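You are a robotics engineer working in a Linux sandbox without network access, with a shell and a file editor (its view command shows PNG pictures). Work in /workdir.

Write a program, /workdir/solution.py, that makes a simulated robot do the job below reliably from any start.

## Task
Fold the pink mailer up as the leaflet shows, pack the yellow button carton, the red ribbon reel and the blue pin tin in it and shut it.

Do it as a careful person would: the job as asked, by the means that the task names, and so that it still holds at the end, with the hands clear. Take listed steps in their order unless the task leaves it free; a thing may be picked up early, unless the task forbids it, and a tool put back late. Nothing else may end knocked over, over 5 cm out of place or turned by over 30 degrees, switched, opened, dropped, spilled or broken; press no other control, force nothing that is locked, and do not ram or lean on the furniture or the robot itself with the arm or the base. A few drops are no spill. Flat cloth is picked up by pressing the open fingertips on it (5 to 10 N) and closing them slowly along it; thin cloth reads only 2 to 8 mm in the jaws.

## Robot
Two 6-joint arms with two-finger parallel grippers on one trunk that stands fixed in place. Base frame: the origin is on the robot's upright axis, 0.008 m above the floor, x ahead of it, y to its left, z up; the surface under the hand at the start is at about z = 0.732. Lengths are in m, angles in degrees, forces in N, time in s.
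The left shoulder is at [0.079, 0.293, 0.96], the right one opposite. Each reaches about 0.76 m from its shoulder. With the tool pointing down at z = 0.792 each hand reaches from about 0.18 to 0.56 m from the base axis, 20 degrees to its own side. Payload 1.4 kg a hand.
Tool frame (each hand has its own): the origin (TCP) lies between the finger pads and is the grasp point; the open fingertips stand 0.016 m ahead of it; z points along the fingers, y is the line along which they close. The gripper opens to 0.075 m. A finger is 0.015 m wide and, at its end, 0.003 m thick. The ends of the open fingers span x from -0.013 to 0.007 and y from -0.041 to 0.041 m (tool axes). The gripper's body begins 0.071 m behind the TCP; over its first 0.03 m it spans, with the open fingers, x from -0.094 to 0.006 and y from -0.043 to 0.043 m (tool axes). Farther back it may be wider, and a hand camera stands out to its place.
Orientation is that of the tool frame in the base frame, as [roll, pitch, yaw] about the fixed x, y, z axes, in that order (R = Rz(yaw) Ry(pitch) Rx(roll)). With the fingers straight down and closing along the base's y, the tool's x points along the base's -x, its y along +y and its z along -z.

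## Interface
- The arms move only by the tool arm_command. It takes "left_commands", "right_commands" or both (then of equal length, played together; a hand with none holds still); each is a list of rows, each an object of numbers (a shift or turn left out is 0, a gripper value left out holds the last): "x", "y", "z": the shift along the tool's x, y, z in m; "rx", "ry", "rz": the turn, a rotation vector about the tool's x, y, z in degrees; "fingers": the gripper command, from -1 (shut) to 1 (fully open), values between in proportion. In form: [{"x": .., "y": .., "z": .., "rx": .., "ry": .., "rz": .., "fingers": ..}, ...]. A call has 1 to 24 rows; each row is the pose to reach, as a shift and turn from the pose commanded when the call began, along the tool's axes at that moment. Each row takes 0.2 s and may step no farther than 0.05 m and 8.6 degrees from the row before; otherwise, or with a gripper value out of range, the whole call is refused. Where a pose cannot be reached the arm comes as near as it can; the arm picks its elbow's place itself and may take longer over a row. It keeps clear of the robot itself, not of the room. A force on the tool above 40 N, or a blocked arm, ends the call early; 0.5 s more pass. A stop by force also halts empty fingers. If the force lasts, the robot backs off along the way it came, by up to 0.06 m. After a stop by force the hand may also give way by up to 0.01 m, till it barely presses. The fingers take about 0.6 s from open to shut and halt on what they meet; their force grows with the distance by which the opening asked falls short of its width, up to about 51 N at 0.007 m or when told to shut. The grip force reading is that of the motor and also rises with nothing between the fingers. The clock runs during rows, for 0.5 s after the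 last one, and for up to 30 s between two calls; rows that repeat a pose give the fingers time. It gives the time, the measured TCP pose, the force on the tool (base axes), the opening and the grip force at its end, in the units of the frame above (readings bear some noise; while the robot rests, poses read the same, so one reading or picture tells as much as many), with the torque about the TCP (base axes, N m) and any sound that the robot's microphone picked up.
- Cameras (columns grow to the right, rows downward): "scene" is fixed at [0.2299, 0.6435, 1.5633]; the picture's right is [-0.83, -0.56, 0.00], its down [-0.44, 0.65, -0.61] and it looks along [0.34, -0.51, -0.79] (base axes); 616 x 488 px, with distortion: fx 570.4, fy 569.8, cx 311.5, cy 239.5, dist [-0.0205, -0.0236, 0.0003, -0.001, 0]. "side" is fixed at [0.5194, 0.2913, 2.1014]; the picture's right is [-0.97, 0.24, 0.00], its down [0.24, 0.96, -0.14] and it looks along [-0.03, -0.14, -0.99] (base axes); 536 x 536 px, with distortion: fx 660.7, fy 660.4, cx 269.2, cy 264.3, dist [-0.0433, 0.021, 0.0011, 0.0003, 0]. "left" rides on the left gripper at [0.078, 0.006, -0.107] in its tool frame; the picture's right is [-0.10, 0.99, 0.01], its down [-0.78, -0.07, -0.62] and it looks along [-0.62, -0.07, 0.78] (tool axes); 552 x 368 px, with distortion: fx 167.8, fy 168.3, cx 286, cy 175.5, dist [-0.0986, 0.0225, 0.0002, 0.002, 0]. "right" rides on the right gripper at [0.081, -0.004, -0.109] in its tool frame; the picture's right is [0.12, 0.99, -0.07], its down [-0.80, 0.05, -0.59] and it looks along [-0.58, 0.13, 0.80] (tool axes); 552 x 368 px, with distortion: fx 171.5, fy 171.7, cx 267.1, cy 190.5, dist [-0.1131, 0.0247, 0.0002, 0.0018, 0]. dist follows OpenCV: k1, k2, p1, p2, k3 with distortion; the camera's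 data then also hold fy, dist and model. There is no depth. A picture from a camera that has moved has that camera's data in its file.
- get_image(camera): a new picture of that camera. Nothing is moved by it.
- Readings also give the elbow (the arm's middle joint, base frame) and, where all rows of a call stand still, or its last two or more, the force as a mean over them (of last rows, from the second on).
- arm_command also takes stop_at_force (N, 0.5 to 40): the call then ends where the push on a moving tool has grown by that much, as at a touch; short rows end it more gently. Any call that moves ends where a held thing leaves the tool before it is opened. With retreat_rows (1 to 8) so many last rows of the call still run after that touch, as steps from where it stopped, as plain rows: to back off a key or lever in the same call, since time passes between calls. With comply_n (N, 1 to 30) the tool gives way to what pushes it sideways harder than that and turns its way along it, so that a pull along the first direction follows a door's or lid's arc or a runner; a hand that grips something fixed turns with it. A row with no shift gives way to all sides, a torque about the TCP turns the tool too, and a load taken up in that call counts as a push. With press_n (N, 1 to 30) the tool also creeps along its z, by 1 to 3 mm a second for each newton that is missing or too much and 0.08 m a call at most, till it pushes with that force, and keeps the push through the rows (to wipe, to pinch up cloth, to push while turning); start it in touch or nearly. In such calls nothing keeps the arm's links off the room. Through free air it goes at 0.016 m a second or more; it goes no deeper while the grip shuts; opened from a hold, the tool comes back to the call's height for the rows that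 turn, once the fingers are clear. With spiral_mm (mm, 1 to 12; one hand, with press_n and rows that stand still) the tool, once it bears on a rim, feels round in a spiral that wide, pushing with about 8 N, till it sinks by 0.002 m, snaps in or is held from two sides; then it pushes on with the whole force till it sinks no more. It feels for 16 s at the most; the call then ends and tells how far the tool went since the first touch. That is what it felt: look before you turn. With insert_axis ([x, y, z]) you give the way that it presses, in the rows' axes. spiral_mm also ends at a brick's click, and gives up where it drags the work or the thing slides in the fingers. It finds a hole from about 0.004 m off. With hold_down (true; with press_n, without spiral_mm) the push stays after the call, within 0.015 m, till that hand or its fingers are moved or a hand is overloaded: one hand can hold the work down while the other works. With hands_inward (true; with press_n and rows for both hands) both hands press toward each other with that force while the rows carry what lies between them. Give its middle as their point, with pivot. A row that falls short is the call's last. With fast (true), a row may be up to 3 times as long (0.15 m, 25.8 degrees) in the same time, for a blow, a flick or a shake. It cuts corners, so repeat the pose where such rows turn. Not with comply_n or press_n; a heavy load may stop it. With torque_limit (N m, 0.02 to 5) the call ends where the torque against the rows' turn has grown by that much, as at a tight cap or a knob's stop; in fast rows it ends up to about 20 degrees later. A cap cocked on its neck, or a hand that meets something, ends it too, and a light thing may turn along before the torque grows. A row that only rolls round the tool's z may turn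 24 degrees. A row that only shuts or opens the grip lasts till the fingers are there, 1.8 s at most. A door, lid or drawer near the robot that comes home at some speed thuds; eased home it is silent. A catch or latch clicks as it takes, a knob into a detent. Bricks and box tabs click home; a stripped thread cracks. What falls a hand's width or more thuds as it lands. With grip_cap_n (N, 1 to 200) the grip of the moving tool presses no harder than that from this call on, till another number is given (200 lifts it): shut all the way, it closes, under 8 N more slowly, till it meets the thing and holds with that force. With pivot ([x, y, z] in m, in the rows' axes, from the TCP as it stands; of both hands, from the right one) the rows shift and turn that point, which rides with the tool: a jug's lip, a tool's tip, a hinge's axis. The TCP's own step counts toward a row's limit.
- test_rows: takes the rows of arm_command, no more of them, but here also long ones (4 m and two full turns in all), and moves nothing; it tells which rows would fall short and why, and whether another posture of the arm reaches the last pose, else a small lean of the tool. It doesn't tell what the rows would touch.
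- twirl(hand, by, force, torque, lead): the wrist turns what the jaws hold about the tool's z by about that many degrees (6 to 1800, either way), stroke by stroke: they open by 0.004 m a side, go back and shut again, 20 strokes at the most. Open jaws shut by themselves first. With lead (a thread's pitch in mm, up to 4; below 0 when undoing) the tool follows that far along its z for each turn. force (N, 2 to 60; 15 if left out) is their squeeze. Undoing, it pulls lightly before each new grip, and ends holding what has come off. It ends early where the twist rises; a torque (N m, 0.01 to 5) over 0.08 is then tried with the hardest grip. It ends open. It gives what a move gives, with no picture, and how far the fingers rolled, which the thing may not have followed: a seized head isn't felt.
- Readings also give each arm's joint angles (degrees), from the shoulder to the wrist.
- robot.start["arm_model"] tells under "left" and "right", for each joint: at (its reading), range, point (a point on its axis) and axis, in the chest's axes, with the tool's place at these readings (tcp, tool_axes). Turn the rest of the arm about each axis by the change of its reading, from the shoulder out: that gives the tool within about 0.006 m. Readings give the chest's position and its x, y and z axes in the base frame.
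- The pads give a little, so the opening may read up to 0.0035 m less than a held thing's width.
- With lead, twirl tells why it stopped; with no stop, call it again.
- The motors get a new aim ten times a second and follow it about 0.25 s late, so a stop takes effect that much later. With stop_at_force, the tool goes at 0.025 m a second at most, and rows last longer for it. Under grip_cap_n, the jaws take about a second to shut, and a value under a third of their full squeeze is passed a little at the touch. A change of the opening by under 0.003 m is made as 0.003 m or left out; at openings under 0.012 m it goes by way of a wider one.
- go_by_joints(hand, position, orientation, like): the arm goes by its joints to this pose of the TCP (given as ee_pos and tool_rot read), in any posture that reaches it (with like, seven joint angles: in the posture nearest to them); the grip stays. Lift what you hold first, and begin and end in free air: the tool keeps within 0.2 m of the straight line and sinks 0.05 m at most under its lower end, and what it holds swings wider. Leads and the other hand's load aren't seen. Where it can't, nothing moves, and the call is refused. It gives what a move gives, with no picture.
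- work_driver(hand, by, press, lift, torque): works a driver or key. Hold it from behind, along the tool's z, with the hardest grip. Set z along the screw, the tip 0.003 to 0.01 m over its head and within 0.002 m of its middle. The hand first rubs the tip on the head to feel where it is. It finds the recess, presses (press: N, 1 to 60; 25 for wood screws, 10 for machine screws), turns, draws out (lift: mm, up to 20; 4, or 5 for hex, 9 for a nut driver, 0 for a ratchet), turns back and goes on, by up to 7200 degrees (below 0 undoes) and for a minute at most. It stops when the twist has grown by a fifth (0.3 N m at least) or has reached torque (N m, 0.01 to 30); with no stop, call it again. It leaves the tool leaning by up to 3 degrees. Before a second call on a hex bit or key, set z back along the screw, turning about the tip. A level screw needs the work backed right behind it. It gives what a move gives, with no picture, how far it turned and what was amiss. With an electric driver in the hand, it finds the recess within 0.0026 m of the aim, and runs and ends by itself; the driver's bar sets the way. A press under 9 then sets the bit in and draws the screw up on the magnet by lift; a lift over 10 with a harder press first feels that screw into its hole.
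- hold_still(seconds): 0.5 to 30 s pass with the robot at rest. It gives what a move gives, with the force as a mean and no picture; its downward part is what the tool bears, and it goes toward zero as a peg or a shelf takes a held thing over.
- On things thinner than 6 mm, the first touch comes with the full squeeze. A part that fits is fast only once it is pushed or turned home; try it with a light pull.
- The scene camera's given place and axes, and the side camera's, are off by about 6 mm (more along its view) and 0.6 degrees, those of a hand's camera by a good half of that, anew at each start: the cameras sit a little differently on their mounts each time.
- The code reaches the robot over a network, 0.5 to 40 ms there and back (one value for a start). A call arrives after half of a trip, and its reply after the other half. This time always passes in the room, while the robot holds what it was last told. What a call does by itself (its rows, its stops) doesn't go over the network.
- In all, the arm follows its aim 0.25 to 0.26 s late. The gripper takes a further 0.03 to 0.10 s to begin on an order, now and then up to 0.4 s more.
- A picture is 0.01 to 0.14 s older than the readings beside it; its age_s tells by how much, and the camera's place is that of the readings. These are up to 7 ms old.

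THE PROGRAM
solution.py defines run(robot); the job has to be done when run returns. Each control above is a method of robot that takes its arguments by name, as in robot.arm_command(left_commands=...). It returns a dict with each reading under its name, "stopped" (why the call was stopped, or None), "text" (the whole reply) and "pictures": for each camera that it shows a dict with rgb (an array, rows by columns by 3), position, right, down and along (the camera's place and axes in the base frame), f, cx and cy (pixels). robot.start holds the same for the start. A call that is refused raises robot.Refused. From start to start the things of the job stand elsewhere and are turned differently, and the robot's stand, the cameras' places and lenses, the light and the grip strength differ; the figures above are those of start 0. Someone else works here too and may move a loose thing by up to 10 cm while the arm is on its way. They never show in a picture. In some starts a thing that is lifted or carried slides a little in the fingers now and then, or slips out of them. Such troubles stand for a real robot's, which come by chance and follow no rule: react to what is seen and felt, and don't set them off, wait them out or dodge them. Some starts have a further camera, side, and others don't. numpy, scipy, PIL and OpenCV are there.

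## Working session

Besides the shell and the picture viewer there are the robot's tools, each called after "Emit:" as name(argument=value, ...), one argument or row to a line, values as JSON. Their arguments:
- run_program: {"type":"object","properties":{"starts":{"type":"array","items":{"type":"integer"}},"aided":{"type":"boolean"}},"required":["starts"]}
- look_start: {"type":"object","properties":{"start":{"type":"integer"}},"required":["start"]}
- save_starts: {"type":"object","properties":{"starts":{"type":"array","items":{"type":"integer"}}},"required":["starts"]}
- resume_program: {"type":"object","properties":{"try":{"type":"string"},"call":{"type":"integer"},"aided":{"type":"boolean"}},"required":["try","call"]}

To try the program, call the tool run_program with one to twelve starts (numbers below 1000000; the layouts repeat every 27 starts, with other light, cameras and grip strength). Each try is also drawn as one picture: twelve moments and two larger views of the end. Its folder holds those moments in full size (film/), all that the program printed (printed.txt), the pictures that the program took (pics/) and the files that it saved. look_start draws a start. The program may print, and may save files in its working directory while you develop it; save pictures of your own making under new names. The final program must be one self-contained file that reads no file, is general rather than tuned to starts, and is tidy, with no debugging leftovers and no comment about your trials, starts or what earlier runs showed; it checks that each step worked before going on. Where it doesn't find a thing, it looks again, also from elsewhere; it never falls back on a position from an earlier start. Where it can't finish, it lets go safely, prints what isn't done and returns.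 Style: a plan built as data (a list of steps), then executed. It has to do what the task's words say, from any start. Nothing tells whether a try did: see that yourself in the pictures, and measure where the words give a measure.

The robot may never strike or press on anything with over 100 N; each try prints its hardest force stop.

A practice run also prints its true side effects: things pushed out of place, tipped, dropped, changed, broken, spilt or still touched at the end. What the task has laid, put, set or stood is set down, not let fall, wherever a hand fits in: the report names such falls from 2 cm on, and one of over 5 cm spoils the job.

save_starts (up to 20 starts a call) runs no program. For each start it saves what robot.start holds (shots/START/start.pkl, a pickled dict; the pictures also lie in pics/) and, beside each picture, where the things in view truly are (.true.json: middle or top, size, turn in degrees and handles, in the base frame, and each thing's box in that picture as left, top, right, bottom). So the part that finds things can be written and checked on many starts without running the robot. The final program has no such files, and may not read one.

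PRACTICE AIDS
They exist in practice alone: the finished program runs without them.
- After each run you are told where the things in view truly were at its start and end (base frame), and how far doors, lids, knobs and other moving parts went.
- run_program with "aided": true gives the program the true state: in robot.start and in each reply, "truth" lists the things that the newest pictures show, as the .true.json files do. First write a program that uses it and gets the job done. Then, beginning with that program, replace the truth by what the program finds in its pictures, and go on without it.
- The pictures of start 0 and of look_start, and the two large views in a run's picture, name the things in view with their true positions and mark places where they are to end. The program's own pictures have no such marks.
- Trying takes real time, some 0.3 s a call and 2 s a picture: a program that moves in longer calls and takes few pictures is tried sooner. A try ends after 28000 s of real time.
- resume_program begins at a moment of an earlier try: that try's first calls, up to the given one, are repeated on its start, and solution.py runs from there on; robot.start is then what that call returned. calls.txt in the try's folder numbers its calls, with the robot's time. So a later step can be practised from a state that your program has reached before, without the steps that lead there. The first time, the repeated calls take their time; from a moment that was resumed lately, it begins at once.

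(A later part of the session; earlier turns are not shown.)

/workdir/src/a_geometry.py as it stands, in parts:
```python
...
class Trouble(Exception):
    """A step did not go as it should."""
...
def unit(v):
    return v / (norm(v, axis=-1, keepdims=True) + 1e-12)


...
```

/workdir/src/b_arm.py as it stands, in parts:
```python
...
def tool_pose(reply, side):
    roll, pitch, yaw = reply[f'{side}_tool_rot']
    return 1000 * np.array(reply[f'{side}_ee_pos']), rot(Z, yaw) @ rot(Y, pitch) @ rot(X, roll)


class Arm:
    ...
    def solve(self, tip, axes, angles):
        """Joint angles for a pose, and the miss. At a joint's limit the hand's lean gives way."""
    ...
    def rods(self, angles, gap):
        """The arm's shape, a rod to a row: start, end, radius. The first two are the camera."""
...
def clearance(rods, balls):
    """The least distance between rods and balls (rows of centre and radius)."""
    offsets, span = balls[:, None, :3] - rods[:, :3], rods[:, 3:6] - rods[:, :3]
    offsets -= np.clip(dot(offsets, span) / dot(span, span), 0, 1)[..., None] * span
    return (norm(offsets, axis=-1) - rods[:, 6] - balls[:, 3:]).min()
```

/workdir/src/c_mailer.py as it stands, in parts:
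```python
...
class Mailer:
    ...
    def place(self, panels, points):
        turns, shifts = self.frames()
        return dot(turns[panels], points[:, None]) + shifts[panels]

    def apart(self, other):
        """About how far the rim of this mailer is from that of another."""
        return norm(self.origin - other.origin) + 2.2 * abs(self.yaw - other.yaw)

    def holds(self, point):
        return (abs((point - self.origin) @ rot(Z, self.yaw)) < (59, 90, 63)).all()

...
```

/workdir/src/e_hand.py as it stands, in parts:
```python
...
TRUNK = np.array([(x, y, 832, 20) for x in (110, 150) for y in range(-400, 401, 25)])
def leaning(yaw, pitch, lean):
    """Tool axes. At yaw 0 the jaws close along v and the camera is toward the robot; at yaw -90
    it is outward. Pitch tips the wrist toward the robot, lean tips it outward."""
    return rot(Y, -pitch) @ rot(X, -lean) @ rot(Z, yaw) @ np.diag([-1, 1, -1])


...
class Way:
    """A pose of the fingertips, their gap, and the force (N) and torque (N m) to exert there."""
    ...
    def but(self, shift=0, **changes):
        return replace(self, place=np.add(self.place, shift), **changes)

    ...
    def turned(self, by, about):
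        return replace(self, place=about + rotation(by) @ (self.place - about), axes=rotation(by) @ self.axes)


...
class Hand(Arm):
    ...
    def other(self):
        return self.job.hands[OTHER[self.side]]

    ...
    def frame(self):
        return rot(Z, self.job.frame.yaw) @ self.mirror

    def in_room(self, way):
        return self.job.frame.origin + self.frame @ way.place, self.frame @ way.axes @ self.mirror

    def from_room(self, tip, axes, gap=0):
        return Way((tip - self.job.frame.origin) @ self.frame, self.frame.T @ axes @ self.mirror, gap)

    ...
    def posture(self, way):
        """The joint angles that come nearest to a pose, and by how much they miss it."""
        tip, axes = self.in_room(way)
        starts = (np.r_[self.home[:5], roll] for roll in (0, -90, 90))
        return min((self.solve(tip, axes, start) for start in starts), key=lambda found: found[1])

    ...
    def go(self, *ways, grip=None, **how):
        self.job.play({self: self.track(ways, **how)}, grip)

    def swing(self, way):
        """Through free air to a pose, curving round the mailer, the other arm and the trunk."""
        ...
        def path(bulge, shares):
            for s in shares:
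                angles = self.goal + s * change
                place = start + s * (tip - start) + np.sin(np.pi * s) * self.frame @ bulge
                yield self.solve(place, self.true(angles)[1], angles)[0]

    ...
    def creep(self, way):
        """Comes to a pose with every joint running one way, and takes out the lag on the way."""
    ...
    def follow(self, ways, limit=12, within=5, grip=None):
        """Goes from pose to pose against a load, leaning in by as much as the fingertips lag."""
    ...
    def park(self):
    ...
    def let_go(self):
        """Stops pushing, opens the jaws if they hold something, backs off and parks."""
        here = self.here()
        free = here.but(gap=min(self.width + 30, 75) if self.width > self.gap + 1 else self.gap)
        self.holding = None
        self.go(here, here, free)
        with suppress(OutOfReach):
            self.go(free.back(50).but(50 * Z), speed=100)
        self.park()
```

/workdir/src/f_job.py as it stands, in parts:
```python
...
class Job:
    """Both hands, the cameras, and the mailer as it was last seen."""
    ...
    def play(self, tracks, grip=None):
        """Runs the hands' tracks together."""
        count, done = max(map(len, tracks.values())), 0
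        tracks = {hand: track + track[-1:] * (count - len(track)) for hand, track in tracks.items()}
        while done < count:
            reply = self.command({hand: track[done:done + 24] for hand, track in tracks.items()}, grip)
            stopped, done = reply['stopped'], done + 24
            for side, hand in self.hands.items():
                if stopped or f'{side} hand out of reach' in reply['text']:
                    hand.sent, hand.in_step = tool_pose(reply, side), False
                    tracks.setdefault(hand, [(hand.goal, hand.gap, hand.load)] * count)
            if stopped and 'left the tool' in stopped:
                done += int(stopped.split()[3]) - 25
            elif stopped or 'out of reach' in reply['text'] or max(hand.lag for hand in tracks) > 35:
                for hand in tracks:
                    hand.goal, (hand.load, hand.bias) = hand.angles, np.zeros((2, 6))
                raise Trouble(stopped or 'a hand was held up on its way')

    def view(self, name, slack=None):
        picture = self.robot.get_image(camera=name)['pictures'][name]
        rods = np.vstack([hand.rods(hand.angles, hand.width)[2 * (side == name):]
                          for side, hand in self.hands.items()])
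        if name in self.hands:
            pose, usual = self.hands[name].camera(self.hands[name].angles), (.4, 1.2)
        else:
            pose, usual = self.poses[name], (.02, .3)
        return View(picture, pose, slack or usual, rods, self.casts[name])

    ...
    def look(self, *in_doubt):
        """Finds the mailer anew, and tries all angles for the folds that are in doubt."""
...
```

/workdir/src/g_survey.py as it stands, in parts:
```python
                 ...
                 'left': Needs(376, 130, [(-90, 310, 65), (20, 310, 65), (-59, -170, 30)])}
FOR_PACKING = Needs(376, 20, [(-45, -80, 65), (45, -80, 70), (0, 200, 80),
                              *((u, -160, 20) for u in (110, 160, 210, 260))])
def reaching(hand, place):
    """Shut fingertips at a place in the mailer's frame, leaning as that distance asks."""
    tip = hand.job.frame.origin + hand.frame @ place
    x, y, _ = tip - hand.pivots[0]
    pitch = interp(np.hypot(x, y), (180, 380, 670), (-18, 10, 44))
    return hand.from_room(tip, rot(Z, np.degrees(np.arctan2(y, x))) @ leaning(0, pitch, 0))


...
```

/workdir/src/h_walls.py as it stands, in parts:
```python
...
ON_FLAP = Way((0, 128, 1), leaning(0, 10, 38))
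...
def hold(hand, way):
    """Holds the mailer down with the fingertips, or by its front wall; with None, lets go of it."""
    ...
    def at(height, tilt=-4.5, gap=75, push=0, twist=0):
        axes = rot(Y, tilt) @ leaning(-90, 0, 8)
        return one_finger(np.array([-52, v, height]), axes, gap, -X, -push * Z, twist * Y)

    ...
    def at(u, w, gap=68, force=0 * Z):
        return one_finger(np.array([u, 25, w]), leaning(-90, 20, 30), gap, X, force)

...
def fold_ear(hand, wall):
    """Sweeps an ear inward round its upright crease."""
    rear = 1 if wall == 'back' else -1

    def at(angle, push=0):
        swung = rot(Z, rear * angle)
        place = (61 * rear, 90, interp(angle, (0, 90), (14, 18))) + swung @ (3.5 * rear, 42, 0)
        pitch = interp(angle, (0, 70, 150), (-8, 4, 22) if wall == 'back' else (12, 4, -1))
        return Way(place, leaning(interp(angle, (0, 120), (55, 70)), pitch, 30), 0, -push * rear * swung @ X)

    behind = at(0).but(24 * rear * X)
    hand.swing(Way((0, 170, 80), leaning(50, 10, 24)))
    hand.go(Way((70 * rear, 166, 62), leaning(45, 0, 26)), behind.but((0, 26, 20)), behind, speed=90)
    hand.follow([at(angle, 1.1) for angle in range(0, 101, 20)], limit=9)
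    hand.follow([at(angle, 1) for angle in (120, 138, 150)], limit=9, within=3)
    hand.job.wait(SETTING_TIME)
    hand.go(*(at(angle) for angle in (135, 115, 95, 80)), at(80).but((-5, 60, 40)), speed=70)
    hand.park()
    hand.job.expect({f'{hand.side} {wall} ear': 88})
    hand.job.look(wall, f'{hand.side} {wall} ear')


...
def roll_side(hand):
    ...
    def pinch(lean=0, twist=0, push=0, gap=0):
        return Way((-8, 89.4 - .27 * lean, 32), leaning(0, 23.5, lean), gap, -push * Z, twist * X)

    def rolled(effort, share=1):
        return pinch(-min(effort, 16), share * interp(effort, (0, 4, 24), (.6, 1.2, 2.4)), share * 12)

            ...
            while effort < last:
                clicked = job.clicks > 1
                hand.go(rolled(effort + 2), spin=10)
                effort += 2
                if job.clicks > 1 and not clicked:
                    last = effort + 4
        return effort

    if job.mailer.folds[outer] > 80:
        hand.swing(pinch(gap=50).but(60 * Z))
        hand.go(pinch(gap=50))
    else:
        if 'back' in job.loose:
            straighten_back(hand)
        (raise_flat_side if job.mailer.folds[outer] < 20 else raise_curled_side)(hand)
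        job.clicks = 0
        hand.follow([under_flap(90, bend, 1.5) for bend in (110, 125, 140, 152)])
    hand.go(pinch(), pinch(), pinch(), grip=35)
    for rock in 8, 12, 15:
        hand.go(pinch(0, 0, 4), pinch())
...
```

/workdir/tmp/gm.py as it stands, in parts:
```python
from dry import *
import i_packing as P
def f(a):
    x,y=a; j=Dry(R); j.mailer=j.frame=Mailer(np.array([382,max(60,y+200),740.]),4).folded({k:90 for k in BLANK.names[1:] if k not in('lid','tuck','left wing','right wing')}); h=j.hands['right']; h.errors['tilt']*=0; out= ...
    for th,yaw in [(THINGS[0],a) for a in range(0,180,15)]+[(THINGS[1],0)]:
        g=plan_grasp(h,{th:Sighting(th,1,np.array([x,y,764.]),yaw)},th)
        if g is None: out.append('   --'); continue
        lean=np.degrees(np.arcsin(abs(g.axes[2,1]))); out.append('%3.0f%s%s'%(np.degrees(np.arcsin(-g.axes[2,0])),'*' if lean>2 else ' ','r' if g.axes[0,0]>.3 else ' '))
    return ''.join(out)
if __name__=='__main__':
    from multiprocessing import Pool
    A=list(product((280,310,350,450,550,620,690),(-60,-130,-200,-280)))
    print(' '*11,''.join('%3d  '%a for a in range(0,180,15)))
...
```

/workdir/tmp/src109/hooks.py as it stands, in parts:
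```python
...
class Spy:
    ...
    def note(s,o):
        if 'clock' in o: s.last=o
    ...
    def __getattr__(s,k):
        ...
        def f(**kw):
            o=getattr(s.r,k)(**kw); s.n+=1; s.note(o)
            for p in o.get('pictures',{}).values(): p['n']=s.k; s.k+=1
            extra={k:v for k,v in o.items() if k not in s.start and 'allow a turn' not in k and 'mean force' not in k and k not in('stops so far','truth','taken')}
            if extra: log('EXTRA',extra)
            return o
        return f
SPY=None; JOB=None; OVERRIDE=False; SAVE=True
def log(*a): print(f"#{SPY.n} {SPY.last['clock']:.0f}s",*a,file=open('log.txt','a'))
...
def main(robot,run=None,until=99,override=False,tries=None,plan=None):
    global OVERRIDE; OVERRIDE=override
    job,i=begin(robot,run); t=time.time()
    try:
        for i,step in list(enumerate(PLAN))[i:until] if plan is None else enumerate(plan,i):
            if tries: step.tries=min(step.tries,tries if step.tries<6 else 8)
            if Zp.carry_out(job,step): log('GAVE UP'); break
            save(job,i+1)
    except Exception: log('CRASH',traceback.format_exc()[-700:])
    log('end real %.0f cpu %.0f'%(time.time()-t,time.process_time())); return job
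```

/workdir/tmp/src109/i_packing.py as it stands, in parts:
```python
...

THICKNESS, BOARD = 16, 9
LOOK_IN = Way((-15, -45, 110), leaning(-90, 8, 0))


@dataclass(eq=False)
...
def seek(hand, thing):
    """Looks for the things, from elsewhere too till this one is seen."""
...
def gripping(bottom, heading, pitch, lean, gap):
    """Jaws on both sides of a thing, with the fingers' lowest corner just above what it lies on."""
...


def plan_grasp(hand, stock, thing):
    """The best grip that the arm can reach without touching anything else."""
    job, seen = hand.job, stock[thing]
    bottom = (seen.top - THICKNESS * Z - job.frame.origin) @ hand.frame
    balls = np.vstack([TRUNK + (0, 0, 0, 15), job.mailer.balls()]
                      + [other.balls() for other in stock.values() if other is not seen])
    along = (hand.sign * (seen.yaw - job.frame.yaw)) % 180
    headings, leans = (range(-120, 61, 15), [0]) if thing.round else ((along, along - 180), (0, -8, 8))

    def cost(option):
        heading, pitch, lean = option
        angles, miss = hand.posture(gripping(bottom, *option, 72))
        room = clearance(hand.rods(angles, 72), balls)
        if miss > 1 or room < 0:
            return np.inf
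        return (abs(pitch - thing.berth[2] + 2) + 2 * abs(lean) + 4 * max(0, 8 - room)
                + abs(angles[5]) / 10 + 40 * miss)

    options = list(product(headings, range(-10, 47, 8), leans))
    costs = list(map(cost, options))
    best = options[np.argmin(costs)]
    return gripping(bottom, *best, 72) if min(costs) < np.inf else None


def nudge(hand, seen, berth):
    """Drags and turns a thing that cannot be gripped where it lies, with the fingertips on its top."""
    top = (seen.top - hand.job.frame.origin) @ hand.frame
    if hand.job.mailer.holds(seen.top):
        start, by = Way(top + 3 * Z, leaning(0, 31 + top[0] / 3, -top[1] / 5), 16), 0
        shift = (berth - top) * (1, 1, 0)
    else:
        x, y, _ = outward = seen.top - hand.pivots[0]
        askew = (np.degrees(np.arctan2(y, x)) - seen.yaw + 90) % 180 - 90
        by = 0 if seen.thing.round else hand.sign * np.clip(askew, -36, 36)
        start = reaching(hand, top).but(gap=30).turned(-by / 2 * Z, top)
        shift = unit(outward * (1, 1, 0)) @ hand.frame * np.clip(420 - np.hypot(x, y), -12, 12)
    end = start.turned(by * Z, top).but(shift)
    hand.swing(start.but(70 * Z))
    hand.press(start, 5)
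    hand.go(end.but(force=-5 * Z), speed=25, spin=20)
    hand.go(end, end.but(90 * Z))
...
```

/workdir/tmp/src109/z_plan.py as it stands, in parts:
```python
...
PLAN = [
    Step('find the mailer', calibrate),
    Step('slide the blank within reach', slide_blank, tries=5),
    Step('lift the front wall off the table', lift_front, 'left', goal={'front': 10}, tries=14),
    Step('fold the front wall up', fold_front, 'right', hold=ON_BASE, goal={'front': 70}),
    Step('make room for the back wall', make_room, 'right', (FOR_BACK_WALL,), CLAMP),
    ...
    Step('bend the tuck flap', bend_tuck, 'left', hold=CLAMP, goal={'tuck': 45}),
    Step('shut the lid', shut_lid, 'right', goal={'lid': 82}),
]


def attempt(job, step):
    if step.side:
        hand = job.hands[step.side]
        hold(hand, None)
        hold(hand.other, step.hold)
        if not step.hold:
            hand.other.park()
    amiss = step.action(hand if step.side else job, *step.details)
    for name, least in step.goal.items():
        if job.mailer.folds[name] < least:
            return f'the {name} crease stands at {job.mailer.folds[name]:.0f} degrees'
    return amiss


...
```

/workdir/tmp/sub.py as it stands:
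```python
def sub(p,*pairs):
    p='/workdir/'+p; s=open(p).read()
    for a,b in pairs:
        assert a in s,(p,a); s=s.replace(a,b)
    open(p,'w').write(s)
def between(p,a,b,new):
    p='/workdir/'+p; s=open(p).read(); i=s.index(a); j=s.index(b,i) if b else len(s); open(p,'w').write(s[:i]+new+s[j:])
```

```bash
cd /workdir && python3 - <<'EOF'
import sys; sys.path[:0]=['tmp']
from sub import *
between('src/f_job.py',"            stopped, done = reply['stopped']",'    def view(','''            stopped = reply['stopped'] or ''
            halted = [hand for side, hand in self.hands.items()
                      if stopped or f'{side} hand out of reach' in reply['text']]
            for hand in halted:
                tracks.setdefault(hand, [(hand.goal, hand.gap, hand.load)] * count)
                hand.sent, hand.in_step = tool_pose(reply, hand.side), False
                hand.goal, hand.load = hand.angles, 0 * hand.load
            if 'left the tool' in stopped:
                done += int(stopped.split()[3]) - 1
            elif halted or max(hand.lag for hand in tracks) > 35:
                raise Trouble(stopped or 'a hand was held up on its way')
            else:
                done += 24

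''')
sub('src/e_hand.py',("""        here = self.here()
        free =""","""        self.goal, self.load = self.angles, self.goal + self.load - self.angles
        here = self.here()
        free ="""))
between('src/i_packing.py','def plan_grasp',None,'''def plan_grasp(hand, stock, thing):
    """The best grip that the arm can come down to without touching anything else; None if there is none."""
    job, seen = hand.job, stock[thing]
    bottom = (seen.top - THICKNESS * Z - job.frame.origin) @ hand.frame
    tall = np.vstack([TRUNK + (0, 0, 0, 18), job.mailer.balls() + (0, 0, 0, 3 if job.mailer.holds(seen.top) else 12)])
    balls = np.vstack([tall] + [other.balls() for other in stock.values() if other is not seen])
    along = (hand.sign * (seen.yaw - job.frame.yaw)) % 180
    headings, leans = (range(-120, 61, 15), [0]) if thing.round else ((along, along - 180), (0, -8, 8))
    options = []
    for heading, pitch, lean in product(headings, range(-10, 55, 8), leans):
        centred = gripping(bottom, heading, pitch, lean, 72)
        angles, miss = hand.posture(centred)
        above = [hand.solve(*hand.in_room(centred.but(height * Z)), angles) for height in (30, 60, HOVER)]
        if max(miss, above[-1][1]) > 1 or min(clearance(hand.rods(q, 72), tall) for q, _ in above) < 0:
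            continue
        for offset in 0, -6, 6:
            grasp = centred.but(offset * centred.axes[:, 1] * (1, 1, 0))
            room = clearance(hand.rods(hand.solve(*hand.in_room(grasp), angles)[0], 72), balls)
            cost = (abs(pitch - thing.berth[2] + 2) + 2 * abs(lean) + 3 * abs(offset) + 4 * max(0, 8 - room)
                    + abs(angles[5]) / 10 + 40 * miss)
            if room > -3:
                options.append((cost, grasp))
    return min(options, key=lambda option: option[0], default=(0, None))[1]


def approach(hand, way):
    """To a pose above a thing; from the side where that is behind the lid."""
    u, v, _ = way.place
    if u > 59 and norm(hand.here().place - way.place) > 60:
        hand.swing(way.but(max(0, ASIDE - v) * Y))
    hand.swing(way)


def nudge(hand, stock, thing, berth):
    """Drags and turns a thing that cannot be gripped where it lies, with the fingertips on its top."""
    seen = stock[thing]
    top = (seen.top - hand.job.frame.origin) @ hand.frame

    def frees(by, shift):
        moved = replace(seen, top=seen.top + .7 * hand.frame @ shift, yaw=seen.yaw + .8 * hand.sign * by)
        return plan_grasp(hand, {**stock, thing: moved}, thing)

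    if hand.job.mailer.holds(seen.top):
        start = Way(top + 3 * Z, leaning(0, 31 + top[0] / 3, -top[1] / 5), 16)
        by, shift = 0, (berth - top) * (1, 1, 0)
    else:
        moves = product([0] if thing.round else (0, 25, -25, 55, -55), 14 * np.array([0 * X, X, -X, Y, -Y]))
        by, shift = next((move for move in moves if frees(*move)), (0, 25 * unit(((0, ASIDE, 0) - top) * (1, 1, 0))))
        start = reaching(hand, top).but(gap=30).turned(-by / 2 * Z, top)
    approach(hand, start.but(70 * Z))
    hand.go(start.but(15 * Z))
    hand.creep(start)
    hand.follow([start.turned(s * by * Z, top).but(s * shift - 2 * Z, force=-6 * Z + 2 * unit(s * shift))
                 for s in (0, .35, .7, 1)], limit=15, within=4)
    hand.go(hand.here().but(2 * Z), hand.here().but(70 * Z))


def pack(hand, thing):
    """Takes a thing from wherever it lies and sets it down on its berth in the mailer."""
    job, (u, v, pitch, lean) = hand.job, thing.berth
    berth = np.array([u, v, 0])

    def settled():
        middle, rim = ((points - job.frame.origin) @ hand.frame
                       for points in (stock[thing].top, stock[thing].balls()[:, :3]))
        under_lid = (rim[:, 0] < -44) | (rim[:, 0] < 15) & (abs(rim[:, 1]) > 74)
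        return norm((middle - berth)[:2]) < 14 and not under_lid.any()

    def carry(*ways):
        hand.go(*ways, speed=90, spin=45)
        if hand.width < width - 12:
            raise Trouble(f'the {thing.name} has slipped out of the fingers')

    stock = seek(hand, thing)
    for _ in range(4):
        if settled():
            hand.park()
            return None
        grasp = plan_grasp(hand, stock, thing)
        if not grasp:
            nudge(hand, stock, thing, berth)
            return f'the {thing.name} had to be moved first'
        if norm(hand.here().place - grasp.place - HOVER * Z) < 20:
            break
        approach(hand, grasp.but(HOVER * Z))
        stock = seek(hand, thing)
    hand.go(grasp.but(HOVER * Z), grasp.but(24 * Z), speed=90, spin=50)
    hand.creep(grasp)
    if hand.lag > 9:
        raise Trouble(f'the fingers do not get down beside the {thing.name}')
    held = grasp.but(gap=0)
    hand.go(held, held, keep=True, grip=9)
    width = hand.width
    if not 33 < width < 62:
        raise Trouble(f'the {thing.name} is not between the fingers')
    down = gripping(np.clip(berth, width / 2 - 75, 75 - width / 2), 0, pitch, lean, 0)
    lifted = held.but(HOVER * Z)
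    aside = lifted.but(max(0, ASIDE - held.place[1]) * (held.place[0] > 59) * Y)
    route = [lifted, aside, Way((-20, aside.place[1], 100), down.axes), down.but((-10, 0, HOVER))]
    behind = [held]
    try:
        for way in route:
            carry(way)
            behind.insert(0, way)
        job.look()
        carry(route[-1], down.but(42 * Z))
        hand.creep(down.but(19 * Z))
        hand.go(down, keep=True, speed=30)
    except Trouble:
        carry(*behind)
        raise
    free = down.but(gap=width + 9)
    hand.go(free, free, keep=True)
    hand.go(free.but(30 * Z), free.but((-10, 0, 95), gap=20), speed=80, grip=45)
    hand.swing(LOOK_IN)
    stock = seek(hand, thing)
    hand.park()
    return None if settled() else f'the {thing.name} is not where it belongs'
''')
sub('src/i_packing.py',("THICKNESS, BOARD = 16, 9\n","THICKNESS, BOARD = 16, 9\nHOVER = 85      # the height at which a held thing clears the walls\nASIDE = 225     # the v at which the hand clears the lid\n"),
 ("    behind = [held]\n","    behind = [hand.in_room(held)]\n"),("behind.insert(0, way)","behind.insert(0, hand.in_room(way))"),("carry(*behind)","carry(*(hand.from_room(*pose) for pose in behind))"))
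between('src/z_plan.py','def attempt',None,'''def shortfall(job, step, leeway=0):
    """What is amiss with the step's folds, in words; None if nothing is."""
    for name, least in step.goal.items():
        if job.mailer.folds[name] < least - leeway:
            return f'the {name} crease stands at {job.mailer.folds[name]:.0f} degrees'
    return None


def attempt(job, step):
    if not step.side:
        return step.action(job)
    hand = job.hands[step.side]
    if step.hold is not ON_FLAP:
        hold(hand, None)
    hold(hand.other, step.hold)
    hold(hand, None)
    if not step.hold:
        hand.other.park()
    job.loose |= set(step.goal)
    return step.action(hand, *step.details) or shortfall(job, step)


def clear_hands(job):
    for hand in sorted(job.hands.values(), key=lambda hand: hand.holding is not None):
        with suppress(Trouble):
            hand.let_go()


def repairs(job, done):
    """The steps to do again: those whose folds have come undone, and the placing of a shifted mailer."""
    again = [step for step in done if step.action in MENDABLE and shortfall(job, step, 18)]
    if job.spot and job.mailer.apart(job.spot) > 50:
        again += [step for step in done if step.action in (slide_blank, make_room)][-1:]
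    return again if job.spot and job.mailer.folds['lid'] < 20 else []


def carry_out(job, step, done=()):
    """Tries a step till it is seen to have worked. Gives what was amiss last, or None."""
    for _ in range(step.tries):
        try:
            amiss = attempt(job, step)
        except Trouble as trouble:
            amiss = str(trouble)
            clear_hands(job)
        if not amiss:
            return None
        print(f'{step.what}: {amiss}')
        if job.spot:
            with suppress(Trouble):
                job.look(*(name for name in FOLDS if name in job.loose))
        if any(carry_out(job, repair) for repair in repairs(job, done)):
            break
    return amiss


def run(robot):
    job = Job(robot)
    for number, step in enumerate(PLAN):
        if carry_out(job, step, PLAN[:number]):
            clear_hands(job)
            print('Not done:', '; '.join(left.what for left in PLAN[number:]))
            return
    print('The mailer is folded, packed and shut.')
''')
sub('src/z_plan.py',("FOR_LID","FOR_PACKING"),("goal={'lid': 82}),\n]\n","goal={'lid': 86}),\n]\nFOLDS = list(dict.fromkeys(name for step in PLAN for name in step.goal))\nMENDABLE = fold_front, fold_back, fold_ear, roll_side, fold_wing, bend_tuck\n"))
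sub('src/hooks.py',("Zp.carry_out(job,step)","Zp.carry_out(job,step,PLAN[:i])"),
 ("o=getattr(s.r,k)(**kw); s.n+=1; s.note(o)\n","o=getattr(s.r,k)(**kw); s.n+=1\n            if k=='test_rows':\n                if 'short' in o['text']: log('SHORT',o['text'][:130])\n                return o\n            s.note(o)\n"))
EOF
cat runs/110_start0/calls.txt | head -5; OMP_NUM_THREADS=1 python3 tmp/dry.py 2 18 "[(375,205,7),(410,112,0),(385,100,4),(444,70,-3)]"; OMP_NUM_THREADS=1 python3 tmp/dry.py 24 28 "[(378,170,7),(410,130,0),(385,20,1),(444,70,-3)]"
```

```text
1 0.0 s test_rows
2 0.1 s test_rows
3 2.4 s arm_command
4 3.5 s arm_command
5 4.4 s arm_command
{2: 'lift_front', 3: 'fold_front', 4: 'make_room', 5: 'lift_back', 6: 'make_room', 7: 'fold_back', 8: 'fold_ear', 9: 'fold_ear', 10: 'fold_ear', 11: 'fold_ear', 12: 'make_room', 13: 'roll_side', 14: 'lock_side', 15: 'make_room', 16: 'roll_side', 17: 'lock_side'}
(375, 205, 7) 8:lLidCam@154+2,lLidCam@155+7,lLidBody@156+2 13:rJ@170-15,armsC@260+0 16:lT@231+9,lT@234+8,lLidArm@234+5,lLidArm@251+8,lLidArm@260+5,lLidArm@261+5
(410, 112, 0) 8:lLidCam@154+2,lLidBody@156+2 13:armsC@234+4,armsC@260+1 16:lLidArm@234+7,lLidArm@251+10,lLidArm@260+7,lLidArm@261+7
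(385, 100, 4) 8:lLidCam@154+2,lLidCam@155+7,lLidBody@156+2 13:armsC@234+5,armsC@260+5
(444, 70, -3) 7:lJ@127-11,lJ@128-16,lJ@135-12 8:lLidCam@154+6,lLidBody@156+2 13:armsC@234+6,armsC@260+5 16:lLidArm@234+7,lLidArm@260+7,lLidArm@261+7
{24: 'fold_wing', 25: 'fold_wing', 26: 'bend_tuck', 27: 'shut_lid'}
(378, 170, 7) 24:rLidBody@26+3 25:lLidBody@26+5 27:rJ@71-12,rLidBody@75-14
(410, 130, 0) 24:rLidBody@26+3 25:lJ4@23-12,lLidBody@26+5 27:rJ@71-8,rLidBody@75-13
(385, 20, 1) 24:rLidBody@26+3 25:lLidBody@26+5 27:rLidArm@20+7,rLidBody@75-13
(444, 70, -3) 24:rLidBody@26+3 25:lJ4@23-13,lJ4@24-12,lLidBody@26+5 27:rLidBody@75-13
```

```bash
cd /workdir && python3 - <<'EOF'
import sys; sys.path[:0]=['tmp']
from sub import *
sub('src/h_walls.py',("behind = at(0).but(24 * rear * X)","behind = at(0).but(24 * rear * X, axes=at(0).axes @ rot(Z, 5 + 5 * rear))"),
("""    if job.mailer.folds[outer] > 80:
        hand.swing""","""    if job.mailer.folds[outer] > 80:
        if job.clicks > 1:
            return None
        hand.swing"""))
EOF
sed -n 260,264p src/h_walls.py; OMP_NUM_THREADS=1 python3 tmp/dry.py 7 14 "[(375,205,7),(385,100,4)]"
cat > build.py <<'EOF'
import glob,re
parts=[]
for f in sorted(glob.glob('/workdir/src/?_*.py')):
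    parts.append(re.sub(r'\Afrom \w+ import \*\n+','',open(f).read()).rstrip('\n'))
open('/workdir/solution.py','w').write('\n\n\n'.join(parts)+'\n')
EOF
cat > stub.sh <<'EOF'
#!/bin/bash
# stub.sh ARGS: solution.py becomes the development stub
printf "import sys; sys.path[:0]=['/workdir/src']\nimport hooks\ndef run(robot): hooks.main(robot,$1)\n" > /workdir/solution.py
EOF
chmod +x stub.sh; sed -i 's/(280,310,350,450,550,620,690),(-60,-130,-200,-280)/(280,450,550,620,700),(-50,-200)/' tmp/gm.py; time OMP_NUM_THREADS=1 python3 tmp/gm.py; sed -i 's/FOR_LID/FOR_PACKING/' tmp/tm3.py; cat tmp/tm3.py | head -20
```

```text
    job.wait(SETTING_TIME)
    for share in .65, .35, .1:
        hand.go(rolled(effort - 3, share), grip=35 * share)
    hand.go(rolled(effort - 3, 0).but(gap=36), pinch(gap=36), pinch(gap=36).but(60 * Z), speed=80, grip=35)
    hand.park()
{7: 'fold_back', 8: 'fold_ear', 9: 'fold_ear', 10: 'fold_ear', 11: 'fold_ear', 12: 'make_room', 13: 'roll_side'}
(375, 205, 7) 7:lZ@128-5 8:lLidBody@156+2 13:rJ@170-15,armsC@262+0
(385, 100, 4) 7:lZ@128-5 8:lLidBody@156+2 13:armsC@234+5,armsC@262+5
              0   15   30   45   60   75   90  105  120  135  150  165  
 280   -50   -2   -2   -2    6   22   30   30   30   30 r 30 r 30 r -2   38  
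 280  -200   -2   -2   -2    6   22   30   30   30   30 r 14 r -2   -2   38  
 450   -50   30   30   38   38   30   30   30   30   30 r 14   30*  30   38  
 450  -200   30   30   30   30   30   30   30   30   30   30   30   30   38  
 550   -50   30   30   30   30   30   30   30   30*  22*r  6*r 38*  30   38  
 550  -200   30   30   30   30   30   30   30   30   14   30*  30   30   38  
 620   -50   38   30   30   38   38   46   46*    --   -- 54*    -- 38   38  
 620  -200   30   30   30   30   30   38   30*    -- 30*  30   30   30   38  
 700   -50   54   54   54   54   54*    --   --   --   --   --   -- 54*  54  
 700  -200   38   38   46   46   46*    --   --   --   -- 54*  54   46   38  
from tm import *
def spots(m,T):
    out=[]; F={}
    for needs,more in ((FOR_FRONT_WALL,{}),(FOR_BACK_WALL,{'front':90}),(FOR_SIDE_WALL['right'],{k:85 for k in BLANK.names if 'ear' in k or k=='back'}),(FOR_SIDE_WALL['left'],{f'right {k}':90 for k in('outer','top','inner')}),(FOR_PACKING,{f'left {k}':90 for k in('outer','top','inner')})):
        m=T.best_spot(m.folded(more),needs); r=np.array(needs.room,float); lack=(r[:,2]-T.at(T.to_things,r@rot(Z,m.yaw).T+m.origin)).max()
        out.append((m,f'{f0([*m.origin[:2],m.yaw])}[{T.at(T.to_things,m.balls()).min():.0f}'+(f' L{lack:.0f}]' if lack>5 else ']')))
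    return out
ims=[]
for f in sorted(glob.glob('/workdir/tmp/tv/*.pkl')):
    m,V=cviews(f); T=Table(m,V); t=time.time(); S=spots(m,T); print(f.split('_')[-1][:-4],*[s for _,s in S],'%.1f'%(time.time()-t))
    im=np.zeros(T.SIZE+(3,),np.uint8); im[T.to_edge>0]=(60,140,60); im[T.to_things<0]=(40,40,120)
    im=cv2.resize(im,None,fx=2,fy=2,interpolation=0)
    for k,c in ((0,(255,255,255)),(1,(255,100,255)),(3,(0,255,255))):
      for p in S[k][0].place(BLANK.panel[BLANK.cut],BLANK.point[BLANK.cut]):
        q=((p[:2]-T.CORNER)/T.CELL+.5)*2; cv2.circle(im,(int(q[1]),int(q[0])),0,c,-1)
    im=np.ascontiguousarray(im[::-1,::-1]); cv2.putText(im,f.split('/')[-1][4:-4],(5,15),0,.5,(0,255,255)); ims.append(im)
ims+=[0*im]*(-len(ims)%4); cv2.imwrite('/workdir/tmp/a.png',np.vstack([np.hstack(ims[i:i+4]) for i in range(0,len(ims),4)]))
real	0m37.490s
user	1m3.126s
sys	0m2.346s
```

```bash
cd /workdir && python3 - <<'EOF'
import sys; sys.path[:0]=['tmp']
from sub import *
sub('src/h_walls.py',("pinch(-min(effort, 16),","pinch(-min(effort, 9 + 5 * share),"))
EOF
OMP_NUM_THREADS=1 python3 tmp/dry.py 12 14 "[(375,205,7),(385,100,4),(411,112,-3)]"; python3 tmp/tm3.py | awk '{print $1,$(NF-2),$(NF-1)}' | tr '\n' ';'; ./stub.sh "tries=3"
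```

```text
{12: 'make_room', 13: 'roll_side'}
(375, 205, 7) 13:armsC@262+7
(385, 100, 4) 13:rLidArm@244+8,rLidArm@251+8,rLidArm@253+7,rLidArm@231+8,rLidArm@234+7,rLidArm@262+6,rLidArm@263+7
(411, 112, -3) 13:armsC@234+5,armsC@262+7
start7 386,49,3[93] 380,14,0[51];start0 386,140,6[71] 386,112,6[41];start12 L8] 386,14,0[134];start20 386,126,6[105] 380,70,3[47];start24 398,105,3[85] 398,56,3[37];start15 L16] 380,119,3[37];start23 410,147,0[40] 416,147,6[51];start3 386,119,6[86] 380,70,3[50];start5 386,70,3[15 L6];start6 422,91,3[99] 422,70,3[75];start8 386,189,9[77] 380,161,3[45];
```

Emit:
run_program(
  starts=[2,5,18,19,35,41,42,48,28,33,38,52],
  aided=true,
)

```text
start 2: the program ran to its end; ended at 888 s after 1230 calls; force stops 0; side effects: notions mailer front is still touched; picture: runs/111_start2/film.png
truly, at the start (base frame, m): pink mailer middle [0.405, 0.257, 0.737], turned -59.0 degrees; yellow button carton middle [0.556, -0.042, 0.752], turned 140.0 degrees; pink mailer inside top [0.409, 0.259, 0.738], turned -59.0 degrees; red ribbon reel middle [0.399, -0.123, 0.753], turned -167.0 degrees; blue pin tin middle [0.475, -0.063, 0.752], turned -76.0 degrees; pink mailer front wall middle [0.328, 0.21, 0.737], turned to 0.0 degrees (shut 90.0, open 0.0); pink mailer left front ear middle [0.269, 0.311, 0.737], turned to -0.0 degrees (shut 90.0, open 0.0); pink mailer left outer wall middle [0.341, 0.364, 0.737], turned to -0.0 degrees (shut 90.0, open 0.0); pink mailer left wall top middle [0.323, 0.394, 0.737], turned to 0.0 degrees (shut 90.0, open 0.0); pink mailer left inner wall middle [0.305, 0.423, 0.737], turned to 0.0 degrees (shut 90.0, open 0.0); pink mailer right front ear middle [0.389, 0.111, 0.737], turned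 to -0.0 degrees (shut 90.0, open 0.0); pink mailer back wall middle [0.483, 0.304, 0.737], turned to -0.0 degrees (shut 90.0, open 0.0); pink mailer left back ear middle [0.422, 0.402, 0.737], turned to 0.0 degrees (shut 90.0, open 0.0); pink mailer right outer wall middle [0.47, 0.15, 0.737], turned to -0.0 degrees (shut 90.0, open 0.0); pink mailer right wall top middle [0.488, 0.12, 0.737], turned to 0.0 degrees (shut 90.0, open 0.0); pink mailer right back ear middle [0.542, 0.203, 0.737], turned to 0.0 degrees (shut 90.0, open 0.0)
truly, at the end (base frame, m): pink mailer middle [0.392, 0.157, 0.737], turned -81.0 degrees; yellow button carton middle [0.413, 0.104, 0.746], turned 5.0 degrees; pink mailer inside top [0.396, 0.158, 0.738], turned -81.0 degrees; red ribbon reel middle [0.406, 0.201, 0.747], turned -173.0 degrees; blue pin tin middle [0.384, 0.156, 0.747], turned -88.0 degrees; pink mailer front wall middle [0.334, 0.148, 0.768], turned to 90.2 degrees (shut 90.0, open 0.0); pink mailer left inner wall middle [0.379, 0.243, 0.768], turned to 86.9 degrees (shut 90.0, open 0.0); pink mailer left wall top middle [0.378, 0.247, 0.8], turned to 92.5 degrees (shut 90.0, open 0.0); pink mailer left outer wall middle [0.378, 0.25, 0.768], turned to 89.6 degrees (shut 90.0, open 0.0); pink mailer right lid wing middle [0.45, 0.06, 0.856], turned to 2.2 degrees (shut 90.0, open 0.0); pink mailer back wall middle [0.45, 0.166, 0.768], turned to 91.0 degrees (shut 90.0, open 0.0); pink mailer right wall top middle [0.406, 0.068, 0.8], turned to 92.7 degrees (shut 90.0, open 0.0); pink mailer lid middle [0.435, 0.164, 0.855], turned to 13.9 degrees (shut 90.0, open 0.0); pink mailer left lid wing middle [0.418, 0.268, 0.856], turned to 0.1 degrees (shut 90.0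, open 0.0); pink mailer right inner wall middle [0.405, 0.072, 0.768], turned to 86.6 degrees (shut 90.0, open 0.0); pink mailer right outer wall middle [0.406, 0.065, 0.768], turned to 89.6 degrees (shut 90.0, open 0.0)
truly, parts that move: pink mailer front wall turns from 90 (shut) to 0 (open) degrees: 0 at the start, 0 to 140.5 on the way, 90.2 at the end; pink mailer left front ear turns from 90 (shut) to 0 (open) degrees: -0 at the start, -11.7 to 148.5 on the way, 89.5 at the end; pink mailer left outer wall turns from 90 (shut) to 0 (open) degrees: -0 at the start, -0 to 90.5 on the way, 89.6 at the end; pink mailer left wall top turns from 90 (shut) to 0 (open) degrees: 0 at the start, 0 to 98.2 on the way, 92.5 at the end; pink mailer left inner wall turns from 90 (shut) to 0 (open) degrees: 0 at the start, -0.1 to 114.9 on the way, 86.9 at the end; pink mailer right front ear turns from 90 (shut) to 0 (open) degrees: -0 at the start, -11.7 to 148 on the way, 89.5 at the end; pink mailer back wall turns from 90 (shut) to 0 (open) degrees: -0 at the start, -0 to 142.8 on the way, 91 at the end; pink mailer left back ear turns from 90 (shut) to 0 (open) degrees: 0 at the start, -14.3 to 147.8 on the way, 89.5 at the end
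fold the right lid wing in: the right wing crease stands at 11 degrees
fold the right lid wing in: the right wing crease stands at 3 degrees
fold the right lid wing in: the right wing crease stands at 3 degrees

start 5: the program ran to its end; ended at 976 s after 1254 calls; force stops 0; side effects: none; picture: runs/111_start5/film.png
truly, at the start (base frame, m): pink mailer middle [0.387, 0.133, 0.736], turned -100.0 degrees; yellow button carton middle [0.31, -0.183, 0.751], turned -65.0 degrees; pink mailer inside top [0.391, 0.132, 0.737], turned -100.0 degrees; red ribbon reel middle [0.465, -0.143, 0.752], turned 70.0 degrees; blue pin tin middle [0.367, -0.157, 0.75], turned 99.0 degrees; pink mailer front wall middle [0.299, 0.149, 0.736], turned to 0.0 degrees (shut 90.0, open 0.0); pink mailer right front ear middle [0.279, 0.035, 0.736], turned to -0.0 degrees (shut 90.0, open 0.0); pink mailer right outer wall middle [0.365, 0.01, 0.736], turned to -0.0 degrees (shut 90.0, open 0.0); pink mailer left front ear middle [0.321, 0.264, 0.736], turned to -0.0 degrees (shut 90.0, open 0.0); pink mailer right wall top middle [0.359, -0.024, 0.736], turned to 0.0 degrees (shut 90.0, open 0.0); pink mailer back wall middle [0.477, 0.117, 0.736], turned to -0.0 degrees (shut 90.0, open 0.0); pink mailer left outer wall middle [0.41, 0.256, 0.736], turned to -0.0 degrees (shut 90.0, open 0.0); notions board middle [0.382, -0.157, 0.739], turned 110.0 degrees; pink mailer right inner wall middle [0.353, -0.058, 0.736], turned to 0.0 degrees (shut 90.0, open 0.0); pink mailer right back ear middle [0.454, 0.003, 0.736], turned to 0.0 degrees (shut 90.0, open 0.0); pink mailer left wall top middle [0.416, 0.29, 0.736], turned to 0.0 degrees (shut 90.0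, open 0.0)
truly, at the end (base frame, m): pink mailer right wall top middle [0.388, -0.029, 0.799], turned to 91.8 degrees (shut 90.0, open 0.0); pink mailer left wall top middle [0.386, 0.151, 0.799], turned to 93.1 degrees (shut 90.0, open 0.0); notions board middle [0.382, -0.157, 0.739], turned 110.0 degrees; pink mailer right outer wall middle [0.388, -0.033, 0.768], turned to 89.6 degrees (shut 90.0, open 0.0); pink mailer left outer wall middle [0.385, 0.154, 0.768], turned to 89.6 degrees (shut 90.0, open 0.0); pink mailer right lid wing middle [0.388, -0.022, 0.773], turned to 89.0 degrees (shut 90.0, open 0.0); pink mailer right inner wall middle [0.388, -0.026, 0.768], turned to 87.6 degrees (shut 90.0, open 0.0); pink mailer left lid wing middle [0.387, 0.142, 0.773], turned to 92.5 degrees (shut 90.0, open 0.0); pink mailer left inner wall middle [0.386, 0.147, 0.767], turned to 86.2 degrees (shut 90.0, open 0.0); pink mailer lid middle [0.387, 0.061, 0.796], turned to 91.5 degrees (shut 90.0, open 0.0); pink mailer tuck flap middle [0.33, 0.06, 0.766], turned to 88.1 degrees (shut 90.0, open 0.0); pink mailer front wall middle [0.327, 0.06, 0.767], turned to 89.4 degrees (shut 90.0, open 0.0); pink mailer back wall middle [0.445, 0.061, 0.767], turned to 90.8 degrees (shut 90.0, open 0.0); small yellow t-shirt middle [0.443, 0.629, 0.768], its own corners (two of the hem, then the upper outer ends) [[0.411, 0.62, 0.747], [0.436, 0.612, 0.74], [0.496, 0.54, 0.74], [0.423, 0.731, 0.74]], the middle of its top edge [0.488, 0.643, 0.74], 21% lying open; washing tub middle [0.442, 0.631, 0.779], turned -94.0 degrees; open mailing box middle [0.752, 0.46, 0.796], turned 145.0 degrees
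truly, parts that move: pink mailer front wall turns from 90 (shut) to 0 (open) degrees: 0 at the start, 0 to 138.5 on the way, 89.4 at the end; pink mailer right front ear turns from 90 (shut) to 0 (open) degrees: -0 at the start, -7.6 to 153.7 on the way, 89.5 at the end; pink mailer right outer wall turns from 90 (shut) to 0 (open) degrees: -0 at the start, -0 to 90.4 on the way, 89.6 at the end; pink mailer left front ear turns from 90 (shut) to 0 (open) degrees: -0 at the start, -7.6 to 145.8 on the way, 89.5 at the end; pink mailer right wall top turns from 90 (shut) to 0 (open) degrees: 0 at the start, 0 to 93 on the way, 91.8 at the end; pink mailer back wall turns from 90 (shut) to 0 (open) degrees: -0 at the start, -0 to 142.7 on the way, 90.8 at the end; pink mailer left outer wall turns from 90 (shut) to 0 (open) degrees: -0 at the start, -0 to 90.5 on the way, 89.6 at the end; pink mailer right inner wall turns from 90 (shut) to 0 (open) degrees: 0 at the start, 0 to 110.6 on the way, 87.6 at the end

start 18: the program ran to its end; ended at 1039 s after 1376 calls; force stops 0; side effects: none; picture: runs/111_start18/film.png
truly, at the start (base frame, m): pink mailer middle [0.429, 0.195, 0.737], turned -101.0 degrees; yellow button carton middle [0.521, -0.06, 0.752], turned -110.0 degrees; pink mailer inside top [0.433, 0.194, 0.738], turned -101.0 degrees; red ribbon reel middle [0.687, -0.058, 0.753], turned 17.0 degrees; blue pin tin middle [0.616, -0.074, 0.752], turned -102.0 degrees; pink mailer front wall middle [0.341, 0.212, 0.737], turned to 0.0 degrees (shut 90.0, open 0.0); pink mailer right front ear middle [0.319, 0.098, 0.737], turned to -0.0 degrees (shut 90.0, open 0.0); pink mailer right outer wall middle [0.404, 0.072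, 0.737], turned to -0.0 degrees (shut 90.0, open 0.0); pink mailer left front ear middle [0.365, 0.326, 0.737], turned to -0.0 degrees (shut 90.0, open 0.0); pink mailer right wall top middle [0.398, 0.038, 0.737], turned to 0.0 degrees (shut 90.0, open 0.0); pink mailer left outer wall middle [0.454, 0.317, 0.737], turned to -0.0 degrees (shut 90.0, open 0.0); pink mailer back wall middle [0.518, 0.177, 0.737], turned to -0.0 degrees (shut 90.0, open 0.0); pink mailer right inner wall middle [0.391, 0.004, 0.737], turned to 0.0 degrees (shut 90.0, open 0.0); pink mailer right back ear middle [0.494, 0.063, 0.737], turned to 0.0 degrees (shut 90.0, open 0.0); pink mailer left wall top middle [0.461, 0.351, 0.737], turned to 0.0 degrees (shut 90.0, open 0.0); pink mailer left back ear middle [0.539, 0.291, 0.737], turned to 0.0 degrees (shut 90.0, open 0.0)
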